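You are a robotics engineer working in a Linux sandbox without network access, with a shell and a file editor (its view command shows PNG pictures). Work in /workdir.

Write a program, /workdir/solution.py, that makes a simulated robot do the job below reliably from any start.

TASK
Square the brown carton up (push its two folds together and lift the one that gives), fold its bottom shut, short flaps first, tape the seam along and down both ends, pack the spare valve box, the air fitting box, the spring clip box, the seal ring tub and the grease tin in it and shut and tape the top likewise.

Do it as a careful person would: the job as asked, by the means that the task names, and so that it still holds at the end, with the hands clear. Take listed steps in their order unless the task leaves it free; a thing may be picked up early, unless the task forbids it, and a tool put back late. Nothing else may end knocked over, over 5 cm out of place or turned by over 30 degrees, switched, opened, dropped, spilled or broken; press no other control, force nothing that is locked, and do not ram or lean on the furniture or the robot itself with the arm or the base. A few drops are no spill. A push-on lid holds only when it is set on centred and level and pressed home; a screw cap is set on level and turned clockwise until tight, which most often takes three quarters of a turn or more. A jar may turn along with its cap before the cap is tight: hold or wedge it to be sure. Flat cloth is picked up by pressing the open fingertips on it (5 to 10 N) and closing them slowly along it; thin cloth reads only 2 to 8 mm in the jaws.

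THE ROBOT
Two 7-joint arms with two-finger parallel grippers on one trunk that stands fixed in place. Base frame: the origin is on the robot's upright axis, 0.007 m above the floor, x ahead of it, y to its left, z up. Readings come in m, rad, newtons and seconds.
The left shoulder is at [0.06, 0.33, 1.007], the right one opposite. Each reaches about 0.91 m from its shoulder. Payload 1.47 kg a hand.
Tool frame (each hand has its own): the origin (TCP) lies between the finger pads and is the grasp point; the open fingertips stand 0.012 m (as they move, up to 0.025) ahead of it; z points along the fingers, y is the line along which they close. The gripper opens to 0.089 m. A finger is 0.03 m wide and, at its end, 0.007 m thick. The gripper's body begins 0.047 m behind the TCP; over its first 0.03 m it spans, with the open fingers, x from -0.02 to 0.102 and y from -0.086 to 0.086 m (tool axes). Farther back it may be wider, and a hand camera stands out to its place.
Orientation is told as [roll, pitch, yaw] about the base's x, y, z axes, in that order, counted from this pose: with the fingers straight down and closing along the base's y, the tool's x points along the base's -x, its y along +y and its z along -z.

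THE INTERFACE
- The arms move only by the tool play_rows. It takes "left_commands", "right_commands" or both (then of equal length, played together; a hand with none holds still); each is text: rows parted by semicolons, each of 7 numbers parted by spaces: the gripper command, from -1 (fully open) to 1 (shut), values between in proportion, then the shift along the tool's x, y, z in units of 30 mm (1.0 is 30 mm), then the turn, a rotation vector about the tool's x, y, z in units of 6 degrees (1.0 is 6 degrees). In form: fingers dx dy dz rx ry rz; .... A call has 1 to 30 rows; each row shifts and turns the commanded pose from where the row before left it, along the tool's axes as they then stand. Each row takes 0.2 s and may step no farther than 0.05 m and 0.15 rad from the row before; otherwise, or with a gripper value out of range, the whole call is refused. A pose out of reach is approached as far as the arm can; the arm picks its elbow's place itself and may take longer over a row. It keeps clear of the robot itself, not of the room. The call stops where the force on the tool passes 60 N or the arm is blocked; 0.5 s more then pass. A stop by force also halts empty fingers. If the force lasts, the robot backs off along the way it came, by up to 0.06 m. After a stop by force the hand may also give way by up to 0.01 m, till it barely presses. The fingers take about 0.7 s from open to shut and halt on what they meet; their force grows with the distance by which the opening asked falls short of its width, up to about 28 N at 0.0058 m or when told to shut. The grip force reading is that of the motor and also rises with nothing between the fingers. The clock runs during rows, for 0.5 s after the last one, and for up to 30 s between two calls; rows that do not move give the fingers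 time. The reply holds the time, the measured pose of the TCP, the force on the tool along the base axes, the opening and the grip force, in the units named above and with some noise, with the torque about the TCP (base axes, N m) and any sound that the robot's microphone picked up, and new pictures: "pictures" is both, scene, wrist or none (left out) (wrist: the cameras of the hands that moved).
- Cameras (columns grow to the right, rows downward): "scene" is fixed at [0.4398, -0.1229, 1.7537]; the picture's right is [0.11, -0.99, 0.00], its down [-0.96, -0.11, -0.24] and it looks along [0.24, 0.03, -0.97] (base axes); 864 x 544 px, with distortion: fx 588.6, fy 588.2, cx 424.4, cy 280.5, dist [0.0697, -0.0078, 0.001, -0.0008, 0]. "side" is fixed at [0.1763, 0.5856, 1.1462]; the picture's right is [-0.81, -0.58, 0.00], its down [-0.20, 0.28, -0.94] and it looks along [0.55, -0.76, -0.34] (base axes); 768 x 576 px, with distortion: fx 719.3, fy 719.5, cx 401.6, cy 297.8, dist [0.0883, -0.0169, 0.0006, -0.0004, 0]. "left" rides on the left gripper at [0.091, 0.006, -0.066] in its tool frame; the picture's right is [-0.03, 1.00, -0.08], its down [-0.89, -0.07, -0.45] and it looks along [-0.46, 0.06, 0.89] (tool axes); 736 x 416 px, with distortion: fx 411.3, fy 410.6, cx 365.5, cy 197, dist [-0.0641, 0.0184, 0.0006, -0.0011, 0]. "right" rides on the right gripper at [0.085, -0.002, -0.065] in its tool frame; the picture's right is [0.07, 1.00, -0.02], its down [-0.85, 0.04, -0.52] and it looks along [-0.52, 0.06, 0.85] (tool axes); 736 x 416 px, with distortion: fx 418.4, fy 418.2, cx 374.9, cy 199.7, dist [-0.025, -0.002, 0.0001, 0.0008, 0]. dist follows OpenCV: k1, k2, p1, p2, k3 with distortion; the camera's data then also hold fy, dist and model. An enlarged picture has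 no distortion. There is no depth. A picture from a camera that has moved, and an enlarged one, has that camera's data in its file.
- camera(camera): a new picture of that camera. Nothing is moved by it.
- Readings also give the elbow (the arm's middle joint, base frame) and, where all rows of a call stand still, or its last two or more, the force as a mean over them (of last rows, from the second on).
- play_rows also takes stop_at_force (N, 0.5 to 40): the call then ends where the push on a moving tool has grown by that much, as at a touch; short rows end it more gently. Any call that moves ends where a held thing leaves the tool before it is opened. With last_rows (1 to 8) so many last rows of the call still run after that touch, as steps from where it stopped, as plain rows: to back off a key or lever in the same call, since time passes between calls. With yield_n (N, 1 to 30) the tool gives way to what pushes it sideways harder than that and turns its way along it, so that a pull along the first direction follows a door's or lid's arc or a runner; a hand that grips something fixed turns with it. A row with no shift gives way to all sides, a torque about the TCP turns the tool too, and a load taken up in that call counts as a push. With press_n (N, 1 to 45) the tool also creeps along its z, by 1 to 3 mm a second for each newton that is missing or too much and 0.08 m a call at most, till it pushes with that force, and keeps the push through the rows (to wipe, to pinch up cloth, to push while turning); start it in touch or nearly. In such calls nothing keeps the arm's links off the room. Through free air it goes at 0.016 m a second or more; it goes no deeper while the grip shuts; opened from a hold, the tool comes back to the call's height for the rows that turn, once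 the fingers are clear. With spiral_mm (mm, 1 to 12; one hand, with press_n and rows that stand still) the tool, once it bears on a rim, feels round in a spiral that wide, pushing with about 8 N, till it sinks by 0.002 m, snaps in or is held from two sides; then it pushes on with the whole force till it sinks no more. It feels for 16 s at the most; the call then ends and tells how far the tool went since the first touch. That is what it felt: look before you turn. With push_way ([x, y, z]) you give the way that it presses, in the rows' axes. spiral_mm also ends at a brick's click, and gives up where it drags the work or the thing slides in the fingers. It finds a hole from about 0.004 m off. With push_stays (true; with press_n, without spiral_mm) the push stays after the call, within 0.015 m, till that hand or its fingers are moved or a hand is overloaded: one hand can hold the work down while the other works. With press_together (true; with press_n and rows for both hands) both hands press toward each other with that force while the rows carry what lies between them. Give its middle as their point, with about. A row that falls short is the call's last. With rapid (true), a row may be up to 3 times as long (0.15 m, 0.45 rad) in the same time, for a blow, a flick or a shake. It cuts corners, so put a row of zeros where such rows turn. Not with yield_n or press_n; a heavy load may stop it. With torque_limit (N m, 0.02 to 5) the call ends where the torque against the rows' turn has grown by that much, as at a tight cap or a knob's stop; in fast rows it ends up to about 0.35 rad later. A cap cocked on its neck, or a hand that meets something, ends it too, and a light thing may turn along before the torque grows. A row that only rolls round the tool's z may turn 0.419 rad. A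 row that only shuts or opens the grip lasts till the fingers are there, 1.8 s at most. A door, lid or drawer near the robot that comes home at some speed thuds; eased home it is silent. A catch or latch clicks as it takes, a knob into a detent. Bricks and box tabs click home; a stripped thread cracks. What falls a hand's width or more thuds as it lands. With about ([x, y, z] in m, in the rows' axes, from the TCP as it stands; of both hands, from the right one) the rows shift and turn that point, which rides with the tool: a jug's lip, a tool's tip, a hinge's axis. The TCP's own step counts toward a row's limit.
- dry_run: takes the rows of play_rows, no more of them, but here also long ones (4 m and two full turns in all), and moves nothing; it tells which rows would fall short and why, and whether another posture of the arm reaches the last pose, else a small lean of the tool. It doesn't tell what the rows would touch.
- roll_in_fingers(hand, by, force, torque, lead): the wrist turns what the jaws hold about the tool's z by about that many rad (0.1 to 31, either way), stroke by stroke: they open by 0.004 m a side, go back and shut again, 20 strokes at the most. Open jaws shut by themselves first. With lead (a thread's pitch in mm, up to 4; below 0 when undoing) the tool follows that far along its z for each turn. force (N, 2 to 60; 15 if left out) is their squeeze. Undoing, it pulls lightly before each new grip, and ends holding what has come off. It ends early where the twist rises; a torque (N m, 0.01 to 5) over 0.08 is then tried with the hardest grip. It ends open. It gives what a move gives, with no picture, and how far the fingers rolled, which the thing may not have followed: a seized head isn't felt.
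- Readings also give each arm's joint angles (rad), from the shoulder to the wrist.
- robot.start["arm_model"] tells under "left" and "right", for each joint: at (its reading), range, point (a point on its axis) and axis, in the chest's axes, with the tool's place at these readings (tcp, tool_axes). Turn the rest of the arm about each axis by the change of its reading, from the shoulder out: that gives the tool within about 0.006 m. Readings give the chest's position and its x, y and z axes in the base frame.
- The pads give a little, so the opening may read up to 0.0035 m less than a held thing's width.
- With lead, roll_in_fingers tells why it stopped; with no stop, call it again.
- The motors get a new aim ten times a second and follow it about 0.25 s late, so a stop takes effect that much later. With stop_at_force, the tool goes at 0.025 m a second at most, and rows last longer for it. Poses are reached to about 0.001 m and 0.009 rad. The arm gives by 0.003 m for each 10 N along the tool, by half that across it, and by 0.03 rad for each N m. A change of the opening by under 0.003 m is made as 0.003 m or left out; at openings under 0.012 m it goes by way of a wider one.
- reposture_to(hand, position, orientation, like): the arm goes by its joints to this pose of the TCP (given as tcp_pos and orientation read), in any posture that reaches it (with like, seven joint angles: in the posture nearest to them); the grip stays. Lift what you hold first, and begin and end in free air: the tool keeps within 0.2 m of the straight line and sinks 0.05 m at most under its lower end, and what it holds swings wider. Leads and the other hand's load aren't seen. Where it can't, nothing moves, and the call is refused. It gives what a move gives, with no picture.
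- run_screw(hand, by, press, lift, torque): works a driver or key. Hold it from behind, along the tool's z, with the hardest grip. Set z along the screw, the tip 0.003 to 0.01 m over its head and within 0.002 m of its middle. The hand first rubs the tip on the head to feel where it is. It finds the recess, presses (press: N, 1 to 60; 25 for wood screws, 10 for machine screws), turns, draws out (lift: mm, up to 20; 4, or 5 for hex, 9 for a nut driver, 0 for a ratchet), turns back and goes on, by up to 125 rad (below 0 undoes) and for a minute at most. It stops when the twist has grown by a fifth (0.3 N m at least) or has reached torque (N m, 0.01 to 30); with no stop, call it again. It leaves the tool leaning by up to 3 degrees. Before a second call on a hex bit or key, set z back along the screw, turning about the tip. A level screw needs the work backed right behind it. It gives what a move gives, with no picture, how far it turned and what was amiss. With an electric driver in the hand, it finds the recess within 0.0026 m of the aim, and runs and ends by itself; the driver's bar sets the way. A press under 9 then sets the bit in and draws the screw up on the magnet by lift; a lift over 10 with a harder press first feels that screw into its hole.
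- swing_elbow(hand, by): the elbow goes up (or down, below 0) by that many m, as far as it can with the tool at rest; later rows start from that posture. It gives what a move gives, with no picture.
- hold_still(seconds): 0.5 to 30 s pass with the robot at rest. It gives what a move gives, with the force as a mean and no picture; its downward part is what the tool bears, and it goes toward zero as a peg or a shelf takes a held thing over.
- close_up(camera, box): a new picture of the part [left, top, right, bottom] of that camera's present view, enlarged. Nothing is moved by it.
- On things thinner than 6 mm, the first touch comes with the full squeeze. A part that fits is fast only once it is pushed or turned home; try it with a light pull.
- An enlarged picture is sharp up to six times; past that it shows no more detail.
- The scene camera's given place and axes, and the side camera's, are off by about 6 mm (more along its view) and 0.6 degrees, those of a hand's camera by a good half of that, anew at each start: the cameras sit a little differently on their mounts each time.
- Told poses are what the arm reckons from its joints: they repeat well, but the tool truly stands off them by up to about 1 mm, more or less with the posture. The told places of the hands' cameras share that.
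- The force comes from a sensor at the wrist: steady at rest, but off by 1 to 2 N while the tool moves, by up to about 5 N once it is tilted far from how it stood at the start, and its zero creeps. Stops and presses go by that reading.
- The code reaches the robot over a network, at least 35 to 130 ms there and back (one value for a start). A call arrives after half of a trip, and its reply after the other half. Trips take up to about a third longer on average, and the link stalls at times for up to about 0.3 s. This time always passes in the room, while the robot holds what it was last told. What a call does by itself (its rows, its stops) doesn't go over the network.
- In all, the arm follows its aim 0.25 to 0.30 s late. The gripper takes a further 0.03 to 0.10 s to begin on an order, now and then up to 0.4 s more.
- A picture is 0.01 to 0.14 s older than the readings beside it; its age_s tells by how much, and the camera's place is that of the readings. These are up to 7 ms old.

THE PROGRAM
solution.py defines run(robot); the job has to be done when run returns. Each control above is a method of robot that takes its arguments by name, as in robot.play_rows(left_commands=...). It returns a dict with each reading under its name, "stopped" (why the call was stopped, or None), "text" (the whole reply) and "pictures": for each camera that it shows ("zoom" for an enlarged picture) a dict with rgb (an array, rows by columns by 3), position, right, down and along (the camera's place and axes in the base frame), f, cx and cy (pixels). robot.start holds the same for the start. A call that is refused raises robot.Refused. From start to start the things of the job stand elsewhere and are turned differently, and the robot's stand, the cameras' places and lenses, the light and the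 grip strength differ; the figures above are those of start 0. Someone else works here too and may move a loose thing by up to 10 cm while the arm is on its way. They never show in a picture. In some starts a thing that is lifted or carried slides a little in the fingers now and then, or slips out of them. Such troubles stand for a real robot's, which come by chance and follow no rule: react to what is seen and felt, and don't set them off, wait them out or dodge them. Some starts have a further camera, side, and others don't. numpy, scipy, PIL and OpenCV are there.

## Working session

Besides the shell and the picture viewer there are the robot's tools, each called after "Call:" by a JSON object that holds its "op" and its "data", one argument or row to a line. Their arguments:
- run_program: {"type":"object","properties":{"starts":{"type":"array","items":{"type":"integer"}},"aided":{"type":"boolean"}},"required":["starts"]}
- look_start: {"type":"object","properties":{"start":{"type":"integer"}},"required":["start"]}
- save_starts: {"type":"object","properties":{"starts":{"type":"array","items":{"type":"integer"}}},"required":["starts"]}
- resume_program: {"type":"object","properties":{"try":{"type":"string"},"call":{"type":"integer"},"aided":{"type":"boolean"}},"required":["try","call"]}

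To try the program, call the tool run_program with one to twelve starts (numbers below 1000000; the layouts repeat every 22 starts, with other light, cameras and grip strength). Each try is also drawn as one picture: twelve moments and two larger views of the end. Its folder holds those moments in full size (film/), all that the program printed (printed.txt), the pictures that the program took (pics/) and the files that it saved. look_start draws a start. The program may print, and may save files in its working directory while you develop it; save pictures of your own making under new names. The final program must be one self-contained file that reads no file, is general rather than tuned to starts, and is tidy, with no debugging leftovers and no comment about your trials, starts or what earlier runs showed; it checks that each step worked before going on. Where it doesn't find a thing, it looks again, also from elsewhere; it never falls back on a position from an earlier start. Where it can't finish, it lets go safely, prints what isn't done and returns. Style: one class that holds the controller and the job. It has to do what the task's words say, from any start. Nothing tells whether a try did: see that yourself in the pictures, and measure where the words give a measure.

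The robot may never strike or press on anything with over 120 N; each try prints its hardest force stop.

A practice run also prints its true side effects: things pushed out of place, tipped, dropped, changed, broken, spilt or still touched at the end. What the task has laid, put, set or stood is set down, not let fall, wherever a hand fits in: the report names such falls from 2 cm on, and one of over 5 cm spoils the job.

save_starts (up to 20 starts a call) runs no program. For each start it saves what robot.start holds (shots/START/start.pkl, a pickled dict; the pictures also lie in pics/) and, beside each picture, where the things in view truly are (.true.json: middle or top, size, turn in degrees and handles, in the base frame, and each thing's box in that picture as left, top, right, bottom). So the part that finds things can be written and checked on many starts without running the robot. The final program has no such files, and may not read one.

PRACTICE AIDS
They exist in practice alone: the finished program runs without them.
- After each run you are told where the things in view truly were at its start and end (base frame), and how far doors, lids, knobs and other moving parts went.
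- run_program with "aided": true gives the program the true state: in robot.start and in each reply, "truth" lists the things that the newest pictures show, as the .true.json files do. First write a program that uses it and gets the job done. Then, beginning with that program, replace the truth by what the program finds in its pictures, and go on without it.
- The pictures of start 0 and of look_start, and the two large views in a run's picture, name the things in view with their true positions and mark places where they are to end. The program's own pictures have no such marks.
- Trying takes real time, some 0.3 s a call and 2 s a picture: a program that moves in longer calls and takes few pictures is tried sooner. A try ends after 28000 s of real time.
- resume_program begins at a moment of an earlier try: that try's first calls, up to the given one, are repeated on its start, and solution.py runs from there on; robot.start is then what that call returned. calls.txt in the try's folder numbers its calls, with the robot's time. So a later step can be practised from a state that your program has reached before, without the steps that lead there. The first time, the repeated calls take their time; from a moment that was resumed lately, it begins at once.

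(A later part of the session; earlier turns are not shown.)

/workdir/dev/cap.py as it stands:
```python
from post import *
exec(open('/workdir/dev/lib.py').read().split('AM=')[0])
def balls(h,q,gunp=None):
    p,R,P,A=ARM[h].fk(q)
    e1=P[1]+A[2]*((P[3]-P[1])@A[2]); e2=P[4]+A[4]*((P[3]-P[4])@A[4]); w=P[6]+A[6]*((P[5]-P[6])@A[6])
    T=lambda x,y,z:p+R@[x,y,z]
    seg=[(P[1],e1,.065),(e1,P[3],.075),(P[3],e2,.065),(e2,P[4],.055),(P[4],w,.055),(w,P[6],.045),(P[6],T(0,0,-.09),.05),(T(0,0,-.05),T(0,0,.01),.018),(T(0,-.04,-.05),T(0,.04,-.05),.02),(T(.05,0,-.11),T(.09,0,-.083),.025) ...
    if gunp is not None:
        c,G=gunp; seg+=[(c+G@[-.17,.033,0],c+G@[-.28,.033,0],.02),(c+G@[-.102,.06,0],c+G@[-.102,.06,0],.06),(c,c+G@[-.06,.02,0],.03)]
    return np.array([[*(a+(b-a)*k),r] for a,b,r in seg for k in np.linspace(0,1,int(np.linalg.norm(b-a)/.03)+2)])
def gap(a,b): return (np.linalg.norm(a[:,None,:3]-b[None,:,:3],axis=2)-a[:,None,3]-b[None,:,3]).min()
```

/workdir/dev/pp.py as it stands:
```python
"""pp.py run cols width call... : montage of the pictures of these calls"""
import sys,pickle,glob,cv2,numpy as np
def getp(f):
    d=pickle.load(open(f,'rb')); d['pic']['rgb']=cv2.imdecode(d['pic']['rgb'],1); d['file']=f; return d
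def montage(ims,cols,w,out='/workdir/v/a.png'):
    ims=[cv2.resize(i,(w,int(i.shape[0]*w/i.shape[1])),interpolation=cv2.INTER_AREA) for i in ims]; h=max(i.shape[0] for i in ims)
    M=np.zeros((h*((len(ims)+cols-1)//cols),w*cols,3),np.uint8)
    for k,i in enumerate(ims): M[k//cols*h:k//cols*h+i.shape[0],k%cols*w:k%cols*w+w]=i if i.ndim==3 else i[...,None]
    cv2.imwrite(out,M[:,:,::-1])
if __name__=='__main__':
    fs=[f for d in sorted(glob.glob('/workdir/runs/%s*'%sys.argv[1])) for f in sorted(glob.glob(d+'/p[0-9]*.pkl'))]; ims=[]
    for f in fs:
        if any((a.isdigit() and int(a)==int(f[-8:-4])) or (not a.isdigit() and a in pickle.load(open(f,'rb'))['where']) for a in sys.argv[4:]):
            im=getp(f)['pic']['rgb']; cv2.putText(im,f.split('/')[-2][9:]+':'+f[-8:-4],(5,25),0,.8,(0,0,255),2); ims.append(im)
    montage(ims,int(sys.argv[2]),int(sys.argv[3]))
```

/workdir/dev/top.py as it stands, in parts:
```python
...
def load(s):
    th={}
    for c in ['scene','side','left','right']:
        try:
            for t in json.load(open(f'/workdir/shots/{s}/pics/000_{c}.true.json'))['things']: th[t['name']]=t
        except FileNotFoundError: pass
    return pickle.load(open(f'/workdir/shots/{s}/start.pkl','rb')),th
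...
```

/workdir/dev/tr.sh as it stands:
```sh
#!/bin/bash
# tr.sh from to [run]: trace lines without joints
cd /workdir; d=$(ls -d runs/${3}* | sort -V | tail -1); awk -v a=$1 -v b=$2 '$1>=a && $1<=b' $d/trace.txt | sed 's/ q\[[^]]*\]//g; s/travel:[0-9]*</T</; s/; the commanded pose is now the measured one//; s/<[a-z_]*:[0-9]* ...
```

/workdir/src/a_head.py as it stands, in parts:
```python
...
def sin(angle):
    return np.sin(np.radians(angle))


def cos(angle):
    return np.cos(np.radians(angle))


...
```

Call:
{"op": "run_program", "data": {
  "starts": [5,8,2],
  "aided": true
}}

```text
start 5: the program ran to its end; ended at 461 s after 327 calls; force stops 0; side effects: sp valve broken; sp clips broken; sp fittings broken; picture: runs/045_start5/film.png
truly, at the start (base frame, m): brown carton middle [0.663, -0.175, 0.756], turned -91.0 degrees; spare valve box middle [0.772, 0.034, 0.773], turned -79.0 degrees; brown carton inside top [0.619, -0.174, 0.842], turned -91.0 degrees; air fitting box middle [0.633, 0.183, 0.771], turned 152.0 degrees; spring clip box middle [0.743, 0.247, 0.769], turned 14.0 degrees; seal ring tub middle [0.865, 0.065, 0.774], turned -72.0 degrees; grease tin middle [0.669, 0.041, 0.771], turned 139.0 degrees; brown carton front bottom flap middle [0.569, -0.173, 0.756], turned to 0.0 degrees (shut 90.0, open 0.0); brown carton left bottom flap middle [0.574, -0.138, 0.762], turned to 0.0 degrees (shut 90.0, open 0.0); brown carton back bottom flap middle [0.565, -0.343, 0.765], turned to 0.0 degrees (shut 90.0, open 0.0); brown carton left wall middle [0.664, -0.14, 0.762], turned to 2.0 degrees (shut 90.0, open 0.0); brown carton right bottom flap middle [0.568, -0.378, 0.759], turned to -0.0 degrees (shut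 90.0, open 0.0); brown carton back wall middle [0.659, -0.345, 0.765], turned to 178.0 degrees (shut 90.0, open 0.0); brown carton right wall middle [0.658, -0.38, 0.759], turned to 2.0 degrees (shut 90.0, open 0.0); brown carton left top flap middle [0.754, -0.142, 0.762], turned to 0.0 degrees (shut 90.0, open 0.0); brown carton front top flap middle [0.757, -0.177, 0.756], turned to 0.0 degrees (shut 90.0, open 0.0)
truly, at the end (base frame, m): brown carton middle [0.663, -0.175, 0.756], turned -91.0 degrees; spare valve box middle [0.773, 0.034, 0.773], turned -79.0 degrees; brown carton inside top [0.619, -0.174, 0.842], turned -91.0 degrees; air fitting box middle [0.634, 0.182, 0.771], turned 152.0 degrees; spring clip box middle [0.743, 0.246, 0.769], turned 14.0 degrees; seal ring tub middle [0.865, 0.065, 0.774], turned -72.0 degrees; grease tin middle [0.669, 0.041, 0.771], turned 139.0 degrees; brown carton left wall middle [0.664, -0.14, 0.762], turned to 2.0 degrees (shut 90.0, open 0.0); brown carton left bottom flap middle [0.574, -0.138, 0.762], turned to 0.0 degrees (shut 90.0, open 0.0); brown carton left top flap middle [0.754, -0.142, 0.762], turned to 0.0 degrees (shut 90.0, open 0.0); brown carton front bottom flap middle [0.569, -0.173, 0.756], turned to 0.0 degrees (shut 90.0, open 0.0); brown carton front top flap middle [0.757, -0.177, 0.756], turned to 0.0 degrees (shut 90.0, open 0.0)
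truly, parts that move: brown carton front bottom flap turns from 90 (shut) to 0 (open) degrees: 0 at the start, 0 to 0 on the way, 0 at the end; brown carton left bottom flap turns from 90 (shut) to 0 (open) degrees: 0 at the start, 0 to 0 on the way, 0 at the end; brown carton back bottom flap turns from 90 (shut) to 0 (open) degrees: 0 at the start, 0 to 0 on the way, 0 at the end; brown carton left wall turns from 90 (shut) to 0 (open) degrees: 2 at the start, 2 to 2 on the way, 2 at the end; brown carton right bottom flap turns from 90 (shut) to 0 (open) degrees: -0 at the start, -0 to -0 on the way, -0 at the end; brown carton back wall turns from 90 (shut) to 0 (open) degrees: 178 at the start, 178 to 178 on the way, 178 at the end; brown carton right wall turns from 90 (shut) to 0 (open) degrees: 2 at the start, 2 to 2 on the way, 2 at the end; brown carton left top flap turns from 90 (shut) to 0 (open) degrees: 0 at the start, 0 to 0 on the way, 0 at the end

start 8: the program ran to its end; ended at 313 s after 221 calls; force stops 0; side effects: sp valve broken; sp clips broken; picture: runs/045_start8/film.png
truly, at the start (base frame, m): brown carton middle [0.677, -0.167, 0.768], turned -82.0 degrees; spare valve box middle [0.66, 0.074, 0.787], turned -39.0 degrees; brown carton inside top [0.633, -0.174, 0.855], turned -82.0 degrees; air fitting box middle [0.767, 0.262, 0.785], turned 75.0 degrees; spring clip box middle [0.629, 0.217, 0.783], turned 43.0 degrees; seal ring tub middle [0.82, 0.101, 0.786], turned 9.0 degrees; grease tin middle [0.565, -0.004, 0.783], turned -80.0 degrees; brown carton left bottom flap middle [0.583, -0.146, 0.775], turned to 0.0 degrees (shut 90.0, open 0.0); brown carton front bottom flap middle [0.585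, -0.181, 0.768], turned to 0.0 degrees (shut 90.0, open 0.0)
truly, at the end (base frame, m): spare valve box middle [0.659, 0.075, 0.787], turned -39.0 degrees; brown carton inside top [0.633, -0.174, 0.855], turned -82.0 degrees; air fitting box middle [0.767, 0.262, 0.785], turned 75.0 degrees; spring clip box middle [0.68, 0.17, 0.783], turned 39.0 degrees; seal ring tub middle [0.82, 0.101, 0.786], turned 9.0 degrees; grease tin middle [0.565, -0.004, 0.783], turned -80.0 degrees; brown carton left top flap middle [0.761, -0.119, 0.775], turned to 0.0 degrees (shut 90.0, open 0.0); brown carton left wall middle [0.672, -0.132, 0.775], turned to 2.0 degrees (shut 90.0, open 0.0); brown carton left bottom flap middle [0.583, -0.146, 0.775], turned to 0.0 degrees (shut 90.0, open 0.0); brown carton front top flap middle [0.77, -0.153, 0.768], turned to 0.0 degrees (shut 90.0, open 0.0); brown carton front bottom flap middle [0.585, -0.181, 0.768], turned to 0.0 degrees (shut 90.0, open 0.0)
truly, parts that move: brown carton left bottom flap turns from 90 (shut) to 0 (open) degrees: 0 at the start, 0 to 0 on the way, 0 at the end; brown carton front bottom flap turns from 90 (shut) to 0 (open) degrees: 0 at the start, 0 to 0 on the way, 0 at the end; brown carton left wall turns from 90 (shut) to 0 (open) degrees: 2 at the start, 2 to 2 on the way, 2 at the end; brown carton left top flap turns from 90 (shut) to 0 (open) degrees: 0 at the start, 0 to 0 on the way, 0 at the end; brown carton front top flap turns from 90 (shut) to 0 (open) degrees: 0 at the start, 0 to 0 on the way, 0 at the end; brown carton back wall turns from 90 (shut) to 0 (open) degrees: 178 at the start, 178 to 178 on the way, 178 at the end; brown carton back top flap turns from 90 (shut) to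 0 (open) degrees: 0 at the start, 0 to 0 on the way, 0 at the end; brown carton back bottom flap turns from 90 (shut) to 0 (open) degrees: 0 at the start, 0 to 0 on the way, 0 at the end

start 2: the program ran to its end; ended at 473 s after 327 calls; force stops 0; side effects: none; picture: runs/045_start2/film.png
truly, at the start (base frame, m): brown carton middle [0.66, -0.237, 0.765], turned -94.0 degrees; spare valve box middle [0.551, 0.01, 0.783], turned -131.0 degrees; brown carton inside top [0.615, -0.234, 0.852], turned -94.0 degrees; air fitting box middle [0.663, -0.015, 0.781], turned -88.0 degrees; spring clip box middle [0.615, 0.2, 0.779], turned 6.0 degrees; seal ring tub middle [0.836, -0.066, 0.783], turned -170.0 degrees; grease tin middle [0.792, 0.031, 0.78], turned 94.0 degrees; brown carton front bottom flap middle [0.566, -0.23, 0.765], turned to -0.0 degrees (shut 90.0, open 0.0); brown carton left bottom flap middle [0.573, -0.196, 0.772], turned to 0.0 degrees (shut 90.0, open 0.0); brown carton back bottom flap middle [0.555, -0.4, 0.775], turned to 0.0 degrees (shut 90.0, open 0.0); brown carton right bottom flap middle [0.556, -0.435, 0.768], turned to -0.0 degrees (shut 90.0, open 0.0); brown carton left wall middle [0.662, -0.202, 0.772], turned to 2.0 degrees (shut 90.0, open 0.0); brown carton back wall middle [0.648, -0.406, 0.775], turned to 178.0 degrees (shut 90.0, open 0.0); brown carton right wall middle [0.646, -0.442, 0.768], turned to 2.0 degrees (shut 90.0, open 0.0)
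truly, at the end (base frame, m): brown carton middle [0.66, -0.237, 0.765], turned -94.0 degrees; spare valve box middle [0.551, 0.009, 0.783], turned -131.0 degrees; brown carton inside top [0.615, -0.234, 0.852], turned -94.0 degrees; air fitting box middle [0.662, -0.014, 0.781], turned -88.0 degrees; spring clip box middle [0.613, 0.2, 0.779], turned 6.0 degrees; seal ring tub middle [0.836, -0.066, 0.783], turned -170.0 degrees; grease tin middle [0.792, 0.031, 0.78], turned 94.0 degrees; brown carton left wall middle [0.662, -0.202, 0.772], turned to 2.0 degrees (shut 90.0, open 0.0); brown carton left bottom flap middle [0.573, -0.196, 0.772], turned to 0.0 degrees (shut 90.0, open 0.0); brown carton left top flap middle [0.752, -0.208, 0.772], turned to 0.0 degrees (shut 90.0, open 0.0); brown carton front bottom flap middle [0.566, -0.23, 0.765], turned to -0.0 degrees (shut 90.0, open 0.0); brown carton front top flap middle [0.754, -0.243, 0.765], turned to -0.0 degrees (shut 90.0, open 0.0); brown carton back wall middle [0.648, -0.406, 0.775], turned to 178.0 degrees (shut 90.0, open 0.0); brown carton back bottom flap middle [0.555, -0.4, 0.775], turned to 0.0 degrees (shut 90.0, open 0.0); brown carton back top flap middle [0.742, -0.413, 0.775], turned to 0.0 degrees (shut 90.0, open 0.0); leaflet middle [1.042, -0.26, 0.896], turned -103.0 degrees
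truly, parts that move: brown carton front bottom flap turns from 90 (shut) to 0 (open) degrees: -0 at the start, -0 to -0 on the way, -0 at the end; brown carton left bottom flap turns from 90 (shut) to 0 (open) degrees: 0 at the start, 0 to 0 on the way, 0 at the end; brown carton back bottom flap turns from 90 (shut) to 0 (open) degrees: 0 at the start, 0 to 0 on the way, 0 at the end; brown carton right bottom flap turns from 90 (shut) to 0 (open) degrees: -0 at the start, -0 to -0 on the way, -0 at the end; brown carton left wall turns from 90 (shut) to 0 (open) degrees: 2 at the start, 2 to 2 on the way, 2 at the end; brown carton back wall turns from 90 (shut) to 0 (open) degrees: 178 at the start, 178 to 178 on the way, 178 at the end; brown carton right wall turns from 90 (shut) to 0 (open) degrees: 2 at the start, 2 to 2 on the way, 2 at the end; brown carton left top flap turns from 90 (shut) to 0 (open) degrees: 0 at the start, 0 to 0 on the way, 0 at the end
```

```bash
cd /workdir && for d in runs/045*; do echo $d; grep -v "sleeve\|table\|STEP\|END" $d/log.txt; done
```

```text
runs/045_start2
spare valve box 0.047 3:0.2/11 3.5:0.2/14 4:0.2/15 4.5:0.6/16 5:0.6/18 4:0.2/14 3.5:0.2/13 3:0.2/10 2.75:0.2/10 2.5:0.2/8 2.25:0.2/8 2:-0.2/6 1.8:-0.2/6 1.6:-0.2/5 1.4:-0.2/6 1.2:-0.2/3 1:-0.2/3 0.8:-0.2/3 0.6:-0.2/3 0.4:-0.2/4 1:-0.2/4 1.5:-0.2/6 2:0.2/8 3:0.2/11 4:0.2/14 5:0.6/18 6:0.6/21 7:0.6/27 8:0.6/27 10:0.6/26 14:0.6/27
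spring clip box 0.045 3:0.2/10 3.5:0.2/13 4:0.2/13 4.5:0.6/16 5:0.6/16 4:0.2/13 3.5:0.2/13 3:0.2/9 2.75:0.2/10 2.5:0.2/8 2.25:0.2/8 2:0.2/6 1.8:0.2/6 1.6:0.2/7 1.4:-0.2/3 1.2:-0.2/3 1:-0.2/3 0.8:-0.2/2 0.6:-0.2/3 0.4:-0.2/1 1:-0.2/3 1.5:0.2/7 2:0.2/6 3:0.2/10 4:0.2/13 5:0.6/18 6:0.6/22 7:1.8/24 8:2.2/25 10:2.6/26 14:3.0/28
air fitting box 0.052 3:0.8/8 3.5:1.2/10 4:1.2/10 4.5:1.2/13 5:1.2/15 4:1.2/10 3.5:1.2/10 3:1.2/8 2.75:0.8/6 2.5:0.8/7 2.25:0.8/6 2:0.8/3 1.8:0.8/3 1.6:0.8/3 1.4:0.8/3 1.2:0.4/1 1:0.4/1 0.8:0.4/0 0.6:0.4/0 0.4:0.4/0 1:0.8/2 1.5:0.8/3 2:0.8/4 3:0.8/7 4:1.2/11 5:1.2/13 6:1.6/17 7:1.6/21 8:2.0/27 10:1.6/23 14:2.4/28
runs/045_start5
spare valve box 0.046 3:0.9/6 3.5:0.9/8 4:1.5/10 4.5:1.5/10 5:2.0/10 4:2.0/7 3.5:2.0/7 3:1.5/4 2.75:1.5/3 2.5:1.5/3 2.25:1.5/3 2:1.5/4 1.8:1.2/1 1.6:0.9/0 1.4:0.9/0 1.2:0.9/0 1:0.9/0 0.8:0.9/0 0.6:0.9/0 0.4:0.1/0 1:0.9/0 1.5:1.2/2 2:1.2/2 3:1.5/4 4:1.5/5 5:2.3/11 6:2.9/10 7:3.7/11 8:4.3/12['crack'] 10:6.0/14 14:9.6/15
spring clip box 0.044 3:0.9/6 3.5:1.2/8 4:1.7/8 4.5:2.0/8 5:2.8/9 4:2.8/4 3.5:2.3/4 3:2.0/2 2.75:2.0/1 2.5:2.3/2 2.25:2.0/0 2:2.0/1 1.8:2.0/0 1.6:2.0/0 1.4:0.9/0 1.2:0.9/0 1:0.9/0 0.8:0.9/0 0.6:0.9/0 0.4:0.0/0 1:0.9/0 1.5:2.0/0 2:2.0/0 3:2.3/1 4:2.8/4 5:2.8/5 6:3.7/9 7:4.5/10['crack'] 8:4.8/10 10:6.8/12 14:10.4/13
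air fitting box 0.05 3:0.7/6 3.5:0.7/8 4:1.6/10 4.5:1.6/9 5:2.1/10 4:2.1/7 3.5:1.6/3 3:1.6/3 2.75:1.6/2 2.5:1.6/3 2.25:1.6/3 2:1.3/2 1.8:1.6/2 1.6:1.3/1 1.4:0.7/0 1.2:0.7/0 1:0.7/0 0.8:0.7/0 0.6:0.7/0 0.4:-0.1/0 1:0.7/0 1.5:1.3/2 2:1.6/2 3:1.6/3 4:2.1/5 5:2.4/8 6:2.7/10 7:4.4/11['crack'] 8:4.9/12 10:6.9/14 14:10.0/15
runs/045_start8
spare valve box 0.049 3:1.0/6 3.5:1.0/8 4:1.5/8 4.5:1.5/11 5:1.5/10 4:1.5/8 3.5:1.5/8 3:1.0/6 2.75:1.0/6 2.5:0.6/4 2.25:0.6/4 2:0.6/3 1.8:0.6/3 1.6:0.6/3 1.4:0.6/3 1.2:0.6/1 1:0.2/1 0.8:0.2/0 0.6:0.2/0 0.4:0.2/0 1:0.6/1 1.5:0.6/2 2:0.6/2 3:1.0/4 4:1.0/8 5:1.5/11 6:1.7/13 7:3.0/14 8:3.9/14 10:5.1/15['crack'] 14:8.2/17 t3.0
spring clip box 0.047 3:1.0/6 3.5:1.0/6 4:1.4/8 4.5:1.4/8 5:1.9/10 4:1.4/6 3.5:1.4/6 3:1.4/4 2.75:1.4/3 2.5:1.4/3 2.25:1.4/2 2:1.4/3 1.8:1.0/1 1.6:1.0/2 1.4:1.0/1 1.2:0.6/1 1:0.6/0 0.8:0.6/0 0.6:0.6/0 0.4:0.6/0 1:0.6/0 1.5:1.0/2 2:1.0/3 3:1.4/5 4:1.9/8 5:2.1/10 6:2.6/10 7:3.3/11 8:4.2/12 10:5.7/13['crack'] 14:9.4/16
air fitting box no grip
```

```bash
cd /workdir; grep -h "slide_flat" runs/043_start13/trace.txt | head -5 | cut -c1-150;  grep -h "slide_flat" runs/043_start19/trace.txt | head -5 | cut -c1-150; grep -h "slide_flat" runs/043_start9/trace.txt | head -5 | cut -c1-150; echo; dev/tr.sh 120 130 043_start5; echo; dev/tr.sh 157 165 043_start8; grep "hand\|off" runs/043_start8/log.txt runs/043_start17/log.txt runs/043_start5/log.txt | cut -c1-200; dev/tr.sh 149 159 043_start17; tail -7 runs/043_start14/trace.txt | cut -c1-260
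```

```text
61 92 travel:327<drag:357<slide_flat_carton:651 r p[656 -354 878] F[0.7 -0.3 0.1] o89 q[-0.1 0.4 0.0 1.9 0.0 0.6 -0.1] 
62 94 drag:359<slide_flat_carton:651<square_up:642 r p[656 -354 803] F[0.0 -0.3 0.0] o89 q[-0.1 0.5 0.0 2.0 0.0 0.4 -0.1] 
63 95 press_down:350<drag:360<slide_flat_carton:651 r p[656 -354 790] F[-0.4 0.5 0.8] o89 q[-0.1 0.5 0.0 2.0 0.0 0.4 -0.1]  TOUCH
64 96 press_down:352<drag:360<slide_flat_carton:651 r p[656 -355 789] F[-3.6 0.3 7.9] o89 q[-0.0 0.5 0.0 2.0 0.0 0.4 -0.1] 
65 99 drag:361<slide_flat_carton:651<square_up:642 r p[622 -188 786] F[0.5 -1.9 4.4] o89 q[0.3 0.5 -0.1 2.0 -0.1 0.4 0.3] 
50 75 travel:327<drag:357<slide_flat_carton:651 r p[707 -274 880] F[0.1 0.0 0.3] o89 q[0.1 0.5 0.0 1.7 0.0 0.7 -0.1] 
51 77 drag:359<slide_flat_carton:651<square_up:642 r p[706 -274 805] F[-0.3 0.6 -0.4] o89 q[0.1 0.6 0.0 1.7 0.0 0.5 -0.1] 
52 78 press_down:350<drag:360<slide_flat_carton:651 r p[706 -275 791] F[-0.2 0.2 0.6] o89 q[0.0 0.7 0.0 1.7 0.0 0.5 -0.1]  TOUCH
53 79 press_down:352<drag:360<slide_flat_carton:651 r p[707 -276 791] F[-3.3 -1.1 7.3] o89 q[0.1 0.7 0.0 1.7 0.0 0.5 -0.1] 
54 82 drag:361<slide_flat_carton:651<square_up:642 r p[673 -137 788] F[0.4 -2.1 3.8] o89 q[0.4 0.7 -0.1 1.8 -0.1 0.5 0.4] 
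71 111 travel:327<drag:357<slide_flat_carton:651 r p[672 -306 883] F[0.3 0.3 0.1] o89 q[0.1 0.4 -0.0 1.9 -0.1 0.6 0.2] 
72 112 drag:359<slide_flat_carton:651<square_up:642 r p[672 -308 809] F[-0.1 0.5 0.0] o89 q[0.1 0.5 -0.0 1.9 -0.1 0.5 0.3] 
73 114 press_down:350<drag:360<slide_flat_carton:651 r p[672 -308 794] F[-0.1 0.4 0.4] o89 q[0.1 0.6 -0.0 1.9 -0.1 0.4 0.3]  TOUCH
74 115 press_down:352<drag:360<slide_flat_carton:651 r p[673 -308 794] F[-1.7 0.1 6.6] o89 q[0.1 0.6 -0.0 1.9 -0.1 0.4 0.3] 
75 118 drag:361<slide_flat_carton:651<square_up:642 r p[650 -151 794] F[0.3 -2.0 7.0] o89 q[0.3 0.6 -0.0 1.9 -0.2 0.4 0.4] 

120 235 fold_shut:828 l p[518 9 1010] F[0.1 -0.2 -0.3] o0 r p[748 -122 999] F[0.1 0.3 0.3] o89 
121 240 fold_shut:830 l p[588 -32 958] F[-2.9 1.3 3.7] o0 r p[663 -74 946] F[2.4 -0.4 3.3] o89 
122 242 fold_shut:832 l p[537 -2 1106] F[-0.1 -0.3 -0.6] o0 
123 245 fold_shut:835 l p[653 65 1080] F[-0.4 -0.4 -0.3] o0 
124 249 fold_shut:836 l p[621 9 1023] F[-1.1 -0.2 6.4] o0 
125 251 fold_shut:837 r p[649 -95 1060] F[-0.1 0.4 0.2] o89 
126 252 fold_shut:839 r p[651 -151 1071] F[-0.1 0.6 0.2] o0 
127 258 fold_shut:840 r p[678 -104 971] F[1.4 2.3 5.3] o0 
128 260 fold_shut:842 l p[612 -11 994] F[-5.3 6.7 31.1] o0 
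129 261 fold_shut:843 l p[612 -12 994] F[-7.6 8.2 37.9] o0 
130 263 fold_shut:844 r p[667 -126 1025] F[1.1 -2.5 2.6] o0 stops so far: 1, the hardest at 82 N | stopped in row 4 (left hand): the force on the tool passed its limit at 82 N (the readings are from a

157 290 take_gun:888<tape_seam:950 r p[633 -557 858] F[-0.5 -0.7 -4.3] o22 
158 293 take_gun:889<tape_seam:950 r p[519 -480 1067] F[0.1 -1.3 -4.2] o22 
159 297 T r p[682 -304 1170] F[-0.9 -0.5 -4.1] o22 
160 297 measure_gun_in_hand:1117 
161 299 tape_seam:952 r p[757 -186 1098] F[-1.2 -0.4 -4.4] o22 
162 300 bear_on_wall:932<tape_seam:953 r p[741 -177 1098] F[-0.7 -0.5 -4.3] o22 
163 301 bear_on_wall:936<tape_seam:953 r p[733 -172 1098] F[-1.0 -0.6 -4.4] o22 
164 302 bear_on_wall:936<tape_seam:953 r p[727 -168 1098] F[-1.0 -0.3 -4.2] o22 
165 303 bear_on_wall:936<tape_seam:953 r p[720 -166 1099] F[2.0 -2.2 -4.8] o22 
runs/043_start8/log.txt:  carton off [0.3 0.9 0.0] 0.0 {'left wall': 89.4, 'right wall': 89.4, 'back wall': 90.6}
runs/043_start8/log.txt:  carton off [0.3 0.9 0.0] 0.0 {'left wall': 85.0, 'back wall': 95.0, 'right wall': 85.0}
runs/043_start8/log.txt:  in hand [-190.2 33.1 1.7] [0.1 -37.8 0.3]
runs/043_start17/log.txt:  carton off [0.1 -1.0 0.0] 0.0 {'rightB': 1.1, 'left wall': 90.3, 'right wall': 90.3, 'back wall': 89.7}
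runs/043_start17/log.txt:  carton off [0.1 0.0 0.0] 0.0 {'rightB': 1.1, 'left wall': 83.3, 'back wall': 96.7, 'right wall': 83.3}
runs/043_start17/log.txt:  in hand [-192.4 31.9 -0.0] [0.0 -41.8 0.1]
runs/043_start5/log.txt:  carton off [1.4 0.0 0.0] 0.0 {'left wall': 89.7, 'right wall': 89.7, 'back wall': 90.3}
runs/043_start5/log.txt:  carton off [-0.6 -1.0 0.0] 0.0 {'left wall': 84.3, 'back wall': 95.7, 'right wall': 84.3}
runs/043_start5/log.txt:FAIL 130 RuntimeError('a move was stopped: stopped in row 4 (left hand): the force on the tool passed its limit at 82 N (the readings are from after the stop); the commanded po
149 298 measure_gun_in_hand:1117 
150 301 tape_seam:952 r p[811 -134 1086] F[-0.8 0.1 -3.4] o22 
151 302 bear_on_wall:932<tape_seam:953 r p[795 -123 1087] F[-0.7 0.5 -3.3] o22 
152 304 bear_on_wall:936<tape_seam:953 r p[788 -120 1085] F[-0.5 0.7 -3.1] o22 
153 305 bear_on_wall:936<tape_seam:953 r p[782 -118 1087] F[1.8 -1.5 -3.3] o22 
154 306 bear_on_wall:936<tape_seam:953 r p[778 -116 1087] F[2.6 -1.8 -3.1] o22 heard: rip
155 307 bear_on_wall:936<tape_seam:953 r p[775 -113 1087] F[2.9 -1.5 -3.0] o22 
156 308 bear_on_wall:936<tape_seam:953 r p[773 -112 1087] F[2.8 -1.7 -3.0] o22 
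157 309 bear_on_wall:936<tape_seam:953 r p[770 -110 1087] F[2.7 -1.3 -3.4] o22 
158 310 bear_on_wall:936<tape_seam:953 r p[766 -109 1088] F[2.8 -1.5 -3.3] o22 
159 310 bear_on_wall:936<tape_seam:953 r p[764 -107 1087] F[3.3 -1.8 -3.2] o22 
384 768 bear_on_wall:936<tape_seam:966 r p[376 10 1003] F[-2.0 2.1 -3.6] o22 q[-0.3 -1.1 1.4 2.6 2.2 0.3 1.0] 
385 769 bear_on_wall:936<tape_seam:966 r p[379 9 1003] F[-4.8 3.3 -3.3] o22 q[-0.3 -1.1 1.4 2.6 2.2 0.3 1.0] heard: rip
386 771 roll:945<tape_seam:968 r p[380 10 960] F[-4.1 2.9 -3.3] o22 q[-0.4 -1.4 1.5 2.6 2.4 0.4 1.1] heard: rip, snap, rip
387 773 roll:945<tape_seam:970 r p[389 2 971] F[-1.5 1.5 -3.6] o22 q[-0.4 -2.0 1.5 2.7 2.2 1.0 1.6] 
388 774 roll:945<tape_seam:970 r p[389 2 971] F[-1.3 1.6 -3.5] o22 q[-0.4 -2.0 1.5 2.7 2.2 1.0 1.6] right hand out of reach, approached as far as the arm can: row 1 (row 1: the arm would meet the robot's body; short by 0.007 m and 0.035 rad
389 774  
390 774  
```

```bash
cd /workdir && for s in 17 8 1 2 3 9; do echo $s; grep "fold_shut:84[0-9]\|fold_shut:836" runs/043_start$s/trace.txt | sed 's/ q\[[^]]*\]//g; s/^[0-9]* [0-9]* fold_shut://; s/ o0//' | tr '\n' ' ' | cut -c1-520; echo; done; ls runs/043_start5/film; python3 dev/pp.py 043_start5 2 700 131 132
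```

```text
17
836 l p[613 11 1023] F[-1.4 0.8 6.1]  840 r p[673 -100 973] F[1.0 3.2 7.9]  842 l p[601 -10 970] F[0.0 -1.4 5.0]  843 l p[601 -10 966] F[-1.2 -0.2 8.0]  844 r p[622 -190 1095] F[-0.6 0.3 0.8]  845 l p[603 -11 965] F[-2.1 1.7 19.7]  

8
836 l p[557 -40 1038] F[-0.4 2.0 5.8]  840 r p[617 -152 985] F[1.5 3.6 6.6]  842 l p[546 -62 984] F[-0.4 -1.2 3.5]  843 l p[545 -62 980] F[-1.2 0.1 7.0]  844 r p[565 -241 1108] F[-0.8 0.4 -0.3]  845 l p[546 -62 979] F[-4.4 4.5 18.3]  

1
836 l p[604 11 1038] F[-2.5 1.7 6.6]  840 r p[661 -102 988] F[2.1 3.2 5.9]  842 l p[592 -10 984] F[0.4 -1.5 3.9]  843 l p[593 -10 981] F[-1.4 0.3 8.6]  844 r p[610 -191 1109] F[0.2 0.3 -0.9]  845 l p[592 -10 980] F[-7.4 4.8 20.4]  836 l p[605 12 956] F[1.1 1.8 5.1]  840 r p[664 -101 906] F[2.1 2.7 6.5]  842 l p[593 -10 904] F[0.5 -0.2 5.1]  843 l p[593 -10 898] F[0.7 -0.9 5.6]  844 r p[612 -192 1029] F[0.5 0.3 -0.5]  845 l p[593 -10 896] F[-5.6 5.3 19.7]  

2
836 l p[558 -38 1034] F[-2.3 2.4 7.0]  840 r p[618 -150 982] F[2.1 3.7 7.2]  842 l p[546 -60 980] F[0.3 -1.6 4.1]  843 l p[546 -60 976] F[-1.1 -1.0 7.8]  844 r p[565 -240 1105] F[0.4 0.1 0.4]  845 l p[547 -60 975] F[-5.5 5.1 19.5]  836 l p[560 -38 951] F[-1.4 2.2 5.9]  840 r p[619 -152 901] F[2.2 3.3 7.7]  842 l p[547 -59 898] F[-0.2 1.0 5.5]  843 l p[548 -60 892] F[-2.2 1.4 7.4]  844 r p[567 -240 1023] F[0.0 0.3 0.5]  845 l p[547 -59 891] F[-8.2 6.6 20.6]  

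3
836 l p[569 -26 1036] F[-2.0 1.6 5.8]  840 r p[628 -137 984] F[2.3 2.3 6.4]  842 l p[557 -48 982] F[-0.1 -1.9 3.4]  843 l p[557 -48 978] F[-3.1 0.5 9.1]  844 r p[577 -226 1107] F[0.4 -0.8 -0.5]  845 l p[558 -47 977] F[-4.9 4.3 20.0]  836 l p[570 -26 953] F[1.5 0.9 4.3]  840 r p[629 -138 903] F[2.0 2.0 7.2]  842 l p[558 -47 901] F[1.4 -1.4 4.5]  843 l p[558 -48 895] F[-0.8 -0.2 6.0]  844 r p[577 -227 1025] F[0.9 -0.9 0.0]  845 l p[559 -48 893] F[-4.5 4.0 18.3]  

9
836 l p[582 -4 1036] F[-1.8 1.2 6.4]  840 r p[640 -115 984] F[1.3 3.7 6.3]  842 l p[570 -26 982] F[0.0 -2.0 4.1]  843 l p[571 -27 978] F[-0.9 -0.8 7.7]  844 r p[589 -206 1108] F[-0.4 0.5 -0.2]  845 l p[572 -26 978] F[-3.8 2.9 19.6]  836 l p[586 -3 953] F[0.3 1.7 4.7]  840 r p[646 -116 904] F[0.7 3.3 8.1]  842 l p[575 -24 901] F[1.6 -0.1 5.1]  843 l p[575 -25 895] F[0.3 0.4 6.4]  844 r p[594 -204 1025] F[-0.4 0.4 0.1]  845 l p[575 -25 894] F[-3.4 4.0 19.1]  

00_0s.png
01_18s.png
02_35s.png
03_55s.png
04_74s.png
05_92s.png
06_117s.png
07_143s.png
08_176s.png
09_210s.png
10_249s.png
11_263s.png
```

View /workdir/v/a.png

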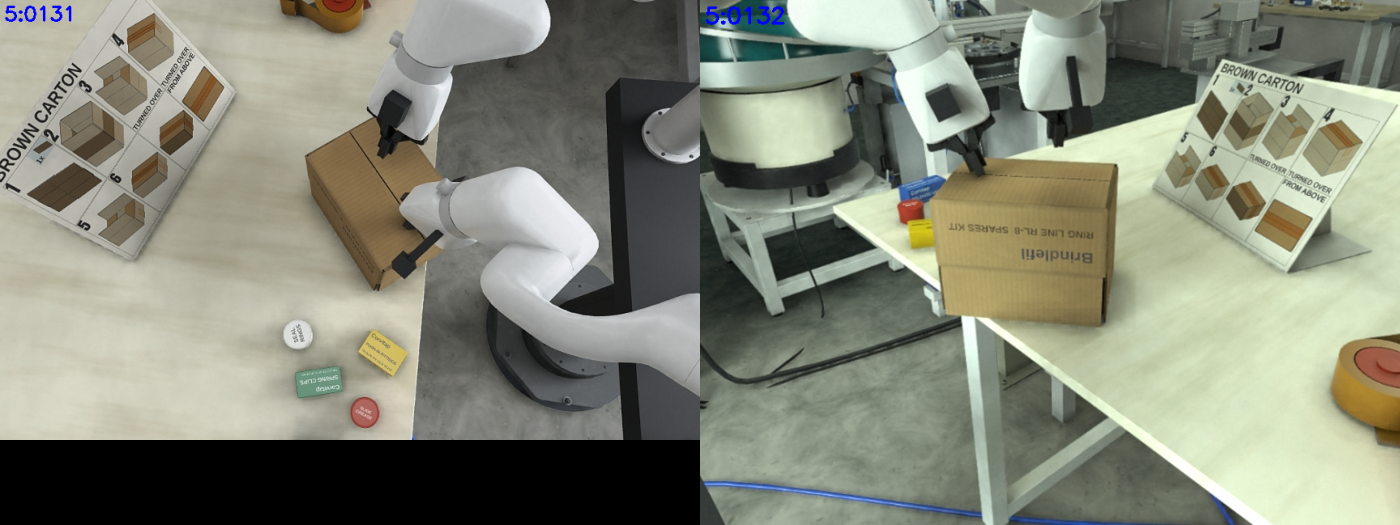

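```bash
cd /workdir
cat dev/mock2.py; python3 - <<'E'
import json,numpy as np,glob
for n in range(22):
    T={}
    for f in glob.glob('/workdir/shots/%d/**/*.true.json'%n,recursive=True):
        j=json.load(open(f)); j=j if isinstance(j,list) else j.get('things',j)
        for t in j: T[t['name']]=t
    c=np.array(T['brown carton']['centre'][:2]); h=np.radians(T['brown carton']['yaw']+180); d=np.array([np.cos(h),np.sin(h)])
    far=[(k.split()[1][0],round(min(np.linalg.norm(np.array(T[k]['centre'][:2])-[.06,s]) for s in (.33,)),2)) for k in T if k.split()[-1] in('box','tub','tin')]
    print(n,c,round(np.degrees(h)),'R %.3f L %.3f'%(np.linalg.norm(c-.322*d-[.06,-.33]),np.linalg.norm(c+.151*d-[.06,.33])),[f for f in far if f[1]>.8])
E
```

```text
"""kinematic dry run of the whole job on saved layouts: mock2.py starts..."""
import sys,time,glob,os,traceback; sys.path.insert(0,'/workdir/dev')
from mock import Mock,load,np
from cap import balls,gap
exec(''.join(open(f).read() for f in sorted(glob.glob('/workdir/src/[a-d]_*.py'))))
# front edge x at y=0, slope deg, left edge y at x=.6
E={0:(.495,2,.47),1:(.52,5,.47),2:(.485,-4,.40),3:(.49,0,.42),4:(.495,0,.44),5:(.545,-2,.42),6:(.485,3,.45),7:(.48,5,.36),8:(.475,3,.5),9:(.51,-4,.38),10:(.50,7,.45),11:(.495,-5,.30),12:(.48,5,.46),13:(.485,-6,.35),14:(.465,-6,.37),15:(.51,6,.5),16:(.495,-4,.48),17:(.53,4,.49),18:(.48,1,.44),19:(.525,3,.45),20:(.485,7,.48),21:(.48,4,.44)}
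class M(Mock):
    worst=(9,); marg=(9,)
    def check(s):
        w='<'.join('%s:%d'%(f.name,f.lineno) for f in traceback.extract_stack()[::-1] if f.name not in('check','play_rows','reposture_to','call','move','shift','move_pairs','reposture','travel'))[:50]
        s.worst=min(s.worst,(round(gap(balls('left',s.q['left']),balls('right',s.q['right'])),3),w)); s.marg=min(s.marg,*[(round(s.A[h].margin(s.q[h]),2),h,w) for h in s.q])
    def play_rows(s,**k):
        r=super().play_rows(**k); s.check()
        if 'reach' in r['text']: print('   ',r['text'])
        return r
    def reposture_to(s,**k): r=super().reposture_to(**k); s.t+=3; s.check(); return r
class P(CartonPacker):
    def picture(s,c): return None
    def find_edges(s,p): x,a,y=E[N%22]; s.edges=[(level(a),x*cos(a)),(level(a-90),level(a-90)@[.6,y,0])]
    def survey(s,p):
        s.table=TH['grease tin']['foot_top_z'][0]
        for n in ITEMS: t=TH[n]; s.items[n]=dict(foot=np.array([*t['centre'][:2],s.table]),heading=t['yaw'],size=tuple(t['size']),round=ITEMS[n]['round'])
        t=TH['brown carton']; s.foot=np.array([*t['centre'][:2],s.table]); s.heading=t['yaw']+180; s.angle=2
        x,y,a={1:(.87,-.55,20),8:(.78,-.53,60),11:(.69,-.72,60),17:(.86,-.5,70),15:(.83,-.53,-20),13:(.7,-.71,-30),2:(.72,-.66,-35),10:(.86,-.5,25)}.get(N%22,(.78,-.57,-20))
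        G=turn(Z,a); s.gun=s.gun_home=np.array([x,y,s.table+.054])-G@GUN_HUB,G
    def find_items(s,p,n): pass
    def find_sleeve(s,p): return s.angle
    def find_carton(s,*a,**k): pass
    def look_at_sleeve(s): s.overlook_carton(); return s.angle
    def look_at_carton(s,*a,**k): s.overlook_carton()
    def look_at_gun(s): s.rest('right')
    def gun_is_still_there(s): return True
    def look_for_items(s,*a): s.rest('left')
    def look_closely(s,h,name,pose): s.travel(h, shifted(pose, 0.03 * Z - 0.075 * pose[1][:, 2])); return True
    def find_gun(s,p): pass
    def note_gun_in_hand(s): pass
    def measure_gun_in_hand(s): s.gun_in_hand=np.array([-.193,.033,-.001]),tool(0,46); return True
    def has_hold(s,h): return True
    def slide_flat_carton(s): super().slide_flat_carton(); s.foot=s.spot; s.heading=90
    def open_sleeve(s): super().open_sleeve(); s.angle=29
    def set_creases(s): super().set_creases(); s.angle=85
    def pull(s,n,pt): print('   pull',n,s.items[n]['foot'],pt); super().pull(n,pt); s.items[n]['foot']=pt
    def park(s,n,p,pi): s.parks+=1; super().park(n,p,pi)
    def pull_gun(s): print('   pull gun'); super().pull_gun(); s.gun=s.gun[0]-.08*level(s.bearing('right',s.gun[0]+s.gun[1]@GUN_HUB)),s.gun[1]
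    def shift(s,h,*a,**k):
        if 'stop_at_force' in k: super().shift(h,a[0]*.45); return True
        return super().shift(h,*a,**k)
    def bear_on_wall(s,end,h,sl): s.move(right=s.roller_at(end*.126,h,sl)); return end*.126
    def force(s,h): s.k+=1; return level(s.heading)*s.k*(3 if h=='left' else -3)
    def pose(s,h):
        p,R=super().pose(h); return (p+Z*.02*(sys._getframe(1).f_code.co_name=='fold_shut'),R)
    def roll(s,*w): super().roll(*w); s.sounds=['snap','rip']; return 9
for N in map(int,sys.argv[2:]):
    m=M(N); TH=load(N)[1]; s=P(m); s.k=0; s.parks=0; t0=time.time()
    try:
        for name,step in s.steps()[:int(sys.argv[1])]: step()
        print(N,'ok',end=' ')
    except RuntimeError as e: print(N,'FAIL',name,e,['%s:%d'%(f.name,f.lineno) for f in traceback.extract_tb(e.__traceback__)][1:5])
    print('t %.0f cpu %.0f parks'%(m.t,time.time()-t0),s.parks,s.spot,*m.worst,*m.marg)
0 [ 0.663 -0.14 ] 87 R 0.601 L 0.689 [('v', np.float64(0.85))]
1 [ 0.677 -0.207] 94 R 0.669 L 0.719 [('v', np.float64(0.83))]
2 [ 0.66  -0.237] 86 R 0.621 L 0.739 [('r', np.float64(0.87))]
3 [ 0.604 -0.178] 100 R 0.622 L 0.630 [('c', np.float64(0.85))]
4 [ 0.672 -0.18 ] 82 R 0.592 L 0.728 [('t', np.float64(0.83))]
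5 [ 0.663 -0.175] 89 R 0.620 L 0.702 [('r', np.float64(0.85))]
6 [ 0.625 -0.194] 90 R 0.595 L 0.677 [('v', np.float64(0.82))]
7 [ 0.712 -0.241] 83 R 0.655 L 0.792 []
8 [ 0.677 -0.167] 98 R 0.680 L 0.690 []
9 [ 0.674 -0.221] 82 R 0.607 L 0.751 [('v', np.float64(0.9)), ('t', np.float64(0.83))]
10 [ 0.678 -0.21 ] 92 R 0.661 L 0.726 []
11 [ 0.634 -0.319] 85 R 0.628 L 0.770 [('c', np.float64(0.83))]
12 [ 0.61  -0.209] 109 R 0.680 L 0.639 []
13 [ 0.645 -0.269] 91 R 0.646 L 0.735 []
14 [ 0.617 -0.271] 86 R 0.595 L 0.725 [('v', np.float64(0.88)), ('c', np.float64(0.84))]
15 [ 0.695 -0.15 ] 85 R 0.623 L 0.727 []
16 [ 0.65  -0.215] 81 R 0.577 L 0.730 [('r', np.float64(0.82))]
17 [ 0.634 -0.149] 98 R 0.634 L 0.644 [('v', np.float64(0.83))]
18 [ 0.652 -0.19 ] 74 R 0.531 L 0.736 []
19 [ 0.682 -0.193] 100 R 0.701 L 0.704 [('f', np.float64(0.81))]
20 [ 0.661 -0.097] 103 R 0.678 L 0.632 [('c', np.float64(0.83))]
21 [ 0.648 -0.148] 107 R 0.694 L 0.638 []
```

```bash
cd /workdir && grep -h "pull_gun" runs/043_start8/trace.txt runs/043_start17/trace.txt | sed 's/ q\[[^]]*\]//g; s/<.*take_gun:[0-9]*//' | cut -c1-100; grep -h "<pull:" runs/043_start{2,3,5,9,14}/trace.txt | grep "drag:361" | sed 's/ q\[[^]]*\]//g; s/<.*rearrange:[0-9]*//'; python3 dev/pp.py 043_start17 3 600 look_at_gun gun_is_still note_gun measure_gun
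```

```text
140 267 travel:327<drag:357<pull_gun:907 r p[777 -513 933] F[-0.5 -1.7 0.1] o89 
141 269 drag:359 r p[779 -513 857] F[-0.2 -1.5 0.0] o75 
142 271 press_down:350<drag:360<pull_gun:907 r p[779 -513 844] F[-0.6 -1.3 1.3] o75  TOUCH
143 272 press_down:352<drag:360<pull_gun:907 r p[781 -513 843] F[-2.6 -0.9 11.6] o76 
144 274 drag:361 r p[704 -494 843] F[3.0 -1.7 12.3] o76 
145 276 drag:362 r p[701 -492 933] F[-0.1 -2.0 -0.1] o75 
129 268 travel:327<drag:357<pull_gun:907 r p[828 -487 918] F[-0.7 0.7 0.2] o89 
130 270 drag:359 r p[828 -487 843] F[-0.4 0.6 0.4] o75 
131 271 press_down:350<drag:360<pull_gun:907 r p[828 -487 829] F[-0.6 0.4 2.3] o75  TOUCH
132 272 press_down:352<drag:360<pull_gun:907 r p[829 -487 828] F[-4.5 0.9 11.9] o76 
133 275 drag:361 r p[753 -471 828] F[3.4 -0.5 9.8] o75 
134 276 drag:362 r p[749 -470 917] F[-0.1 0.7 0.3] o75 
58 92 drag:361 r p[764 -12 830] F[2.7 -1.3 18.1] o0 
50 79 drag:361 l p[715 49 821] F[2.8 -1.1 17.5] o0 
49 76 drag:361 r p[665 20 826] F[0.5 1.3 20.4] o0 
49 83 drag:361 r p[644 -22 822] F[1.4 1.5 21.3] o0 
```

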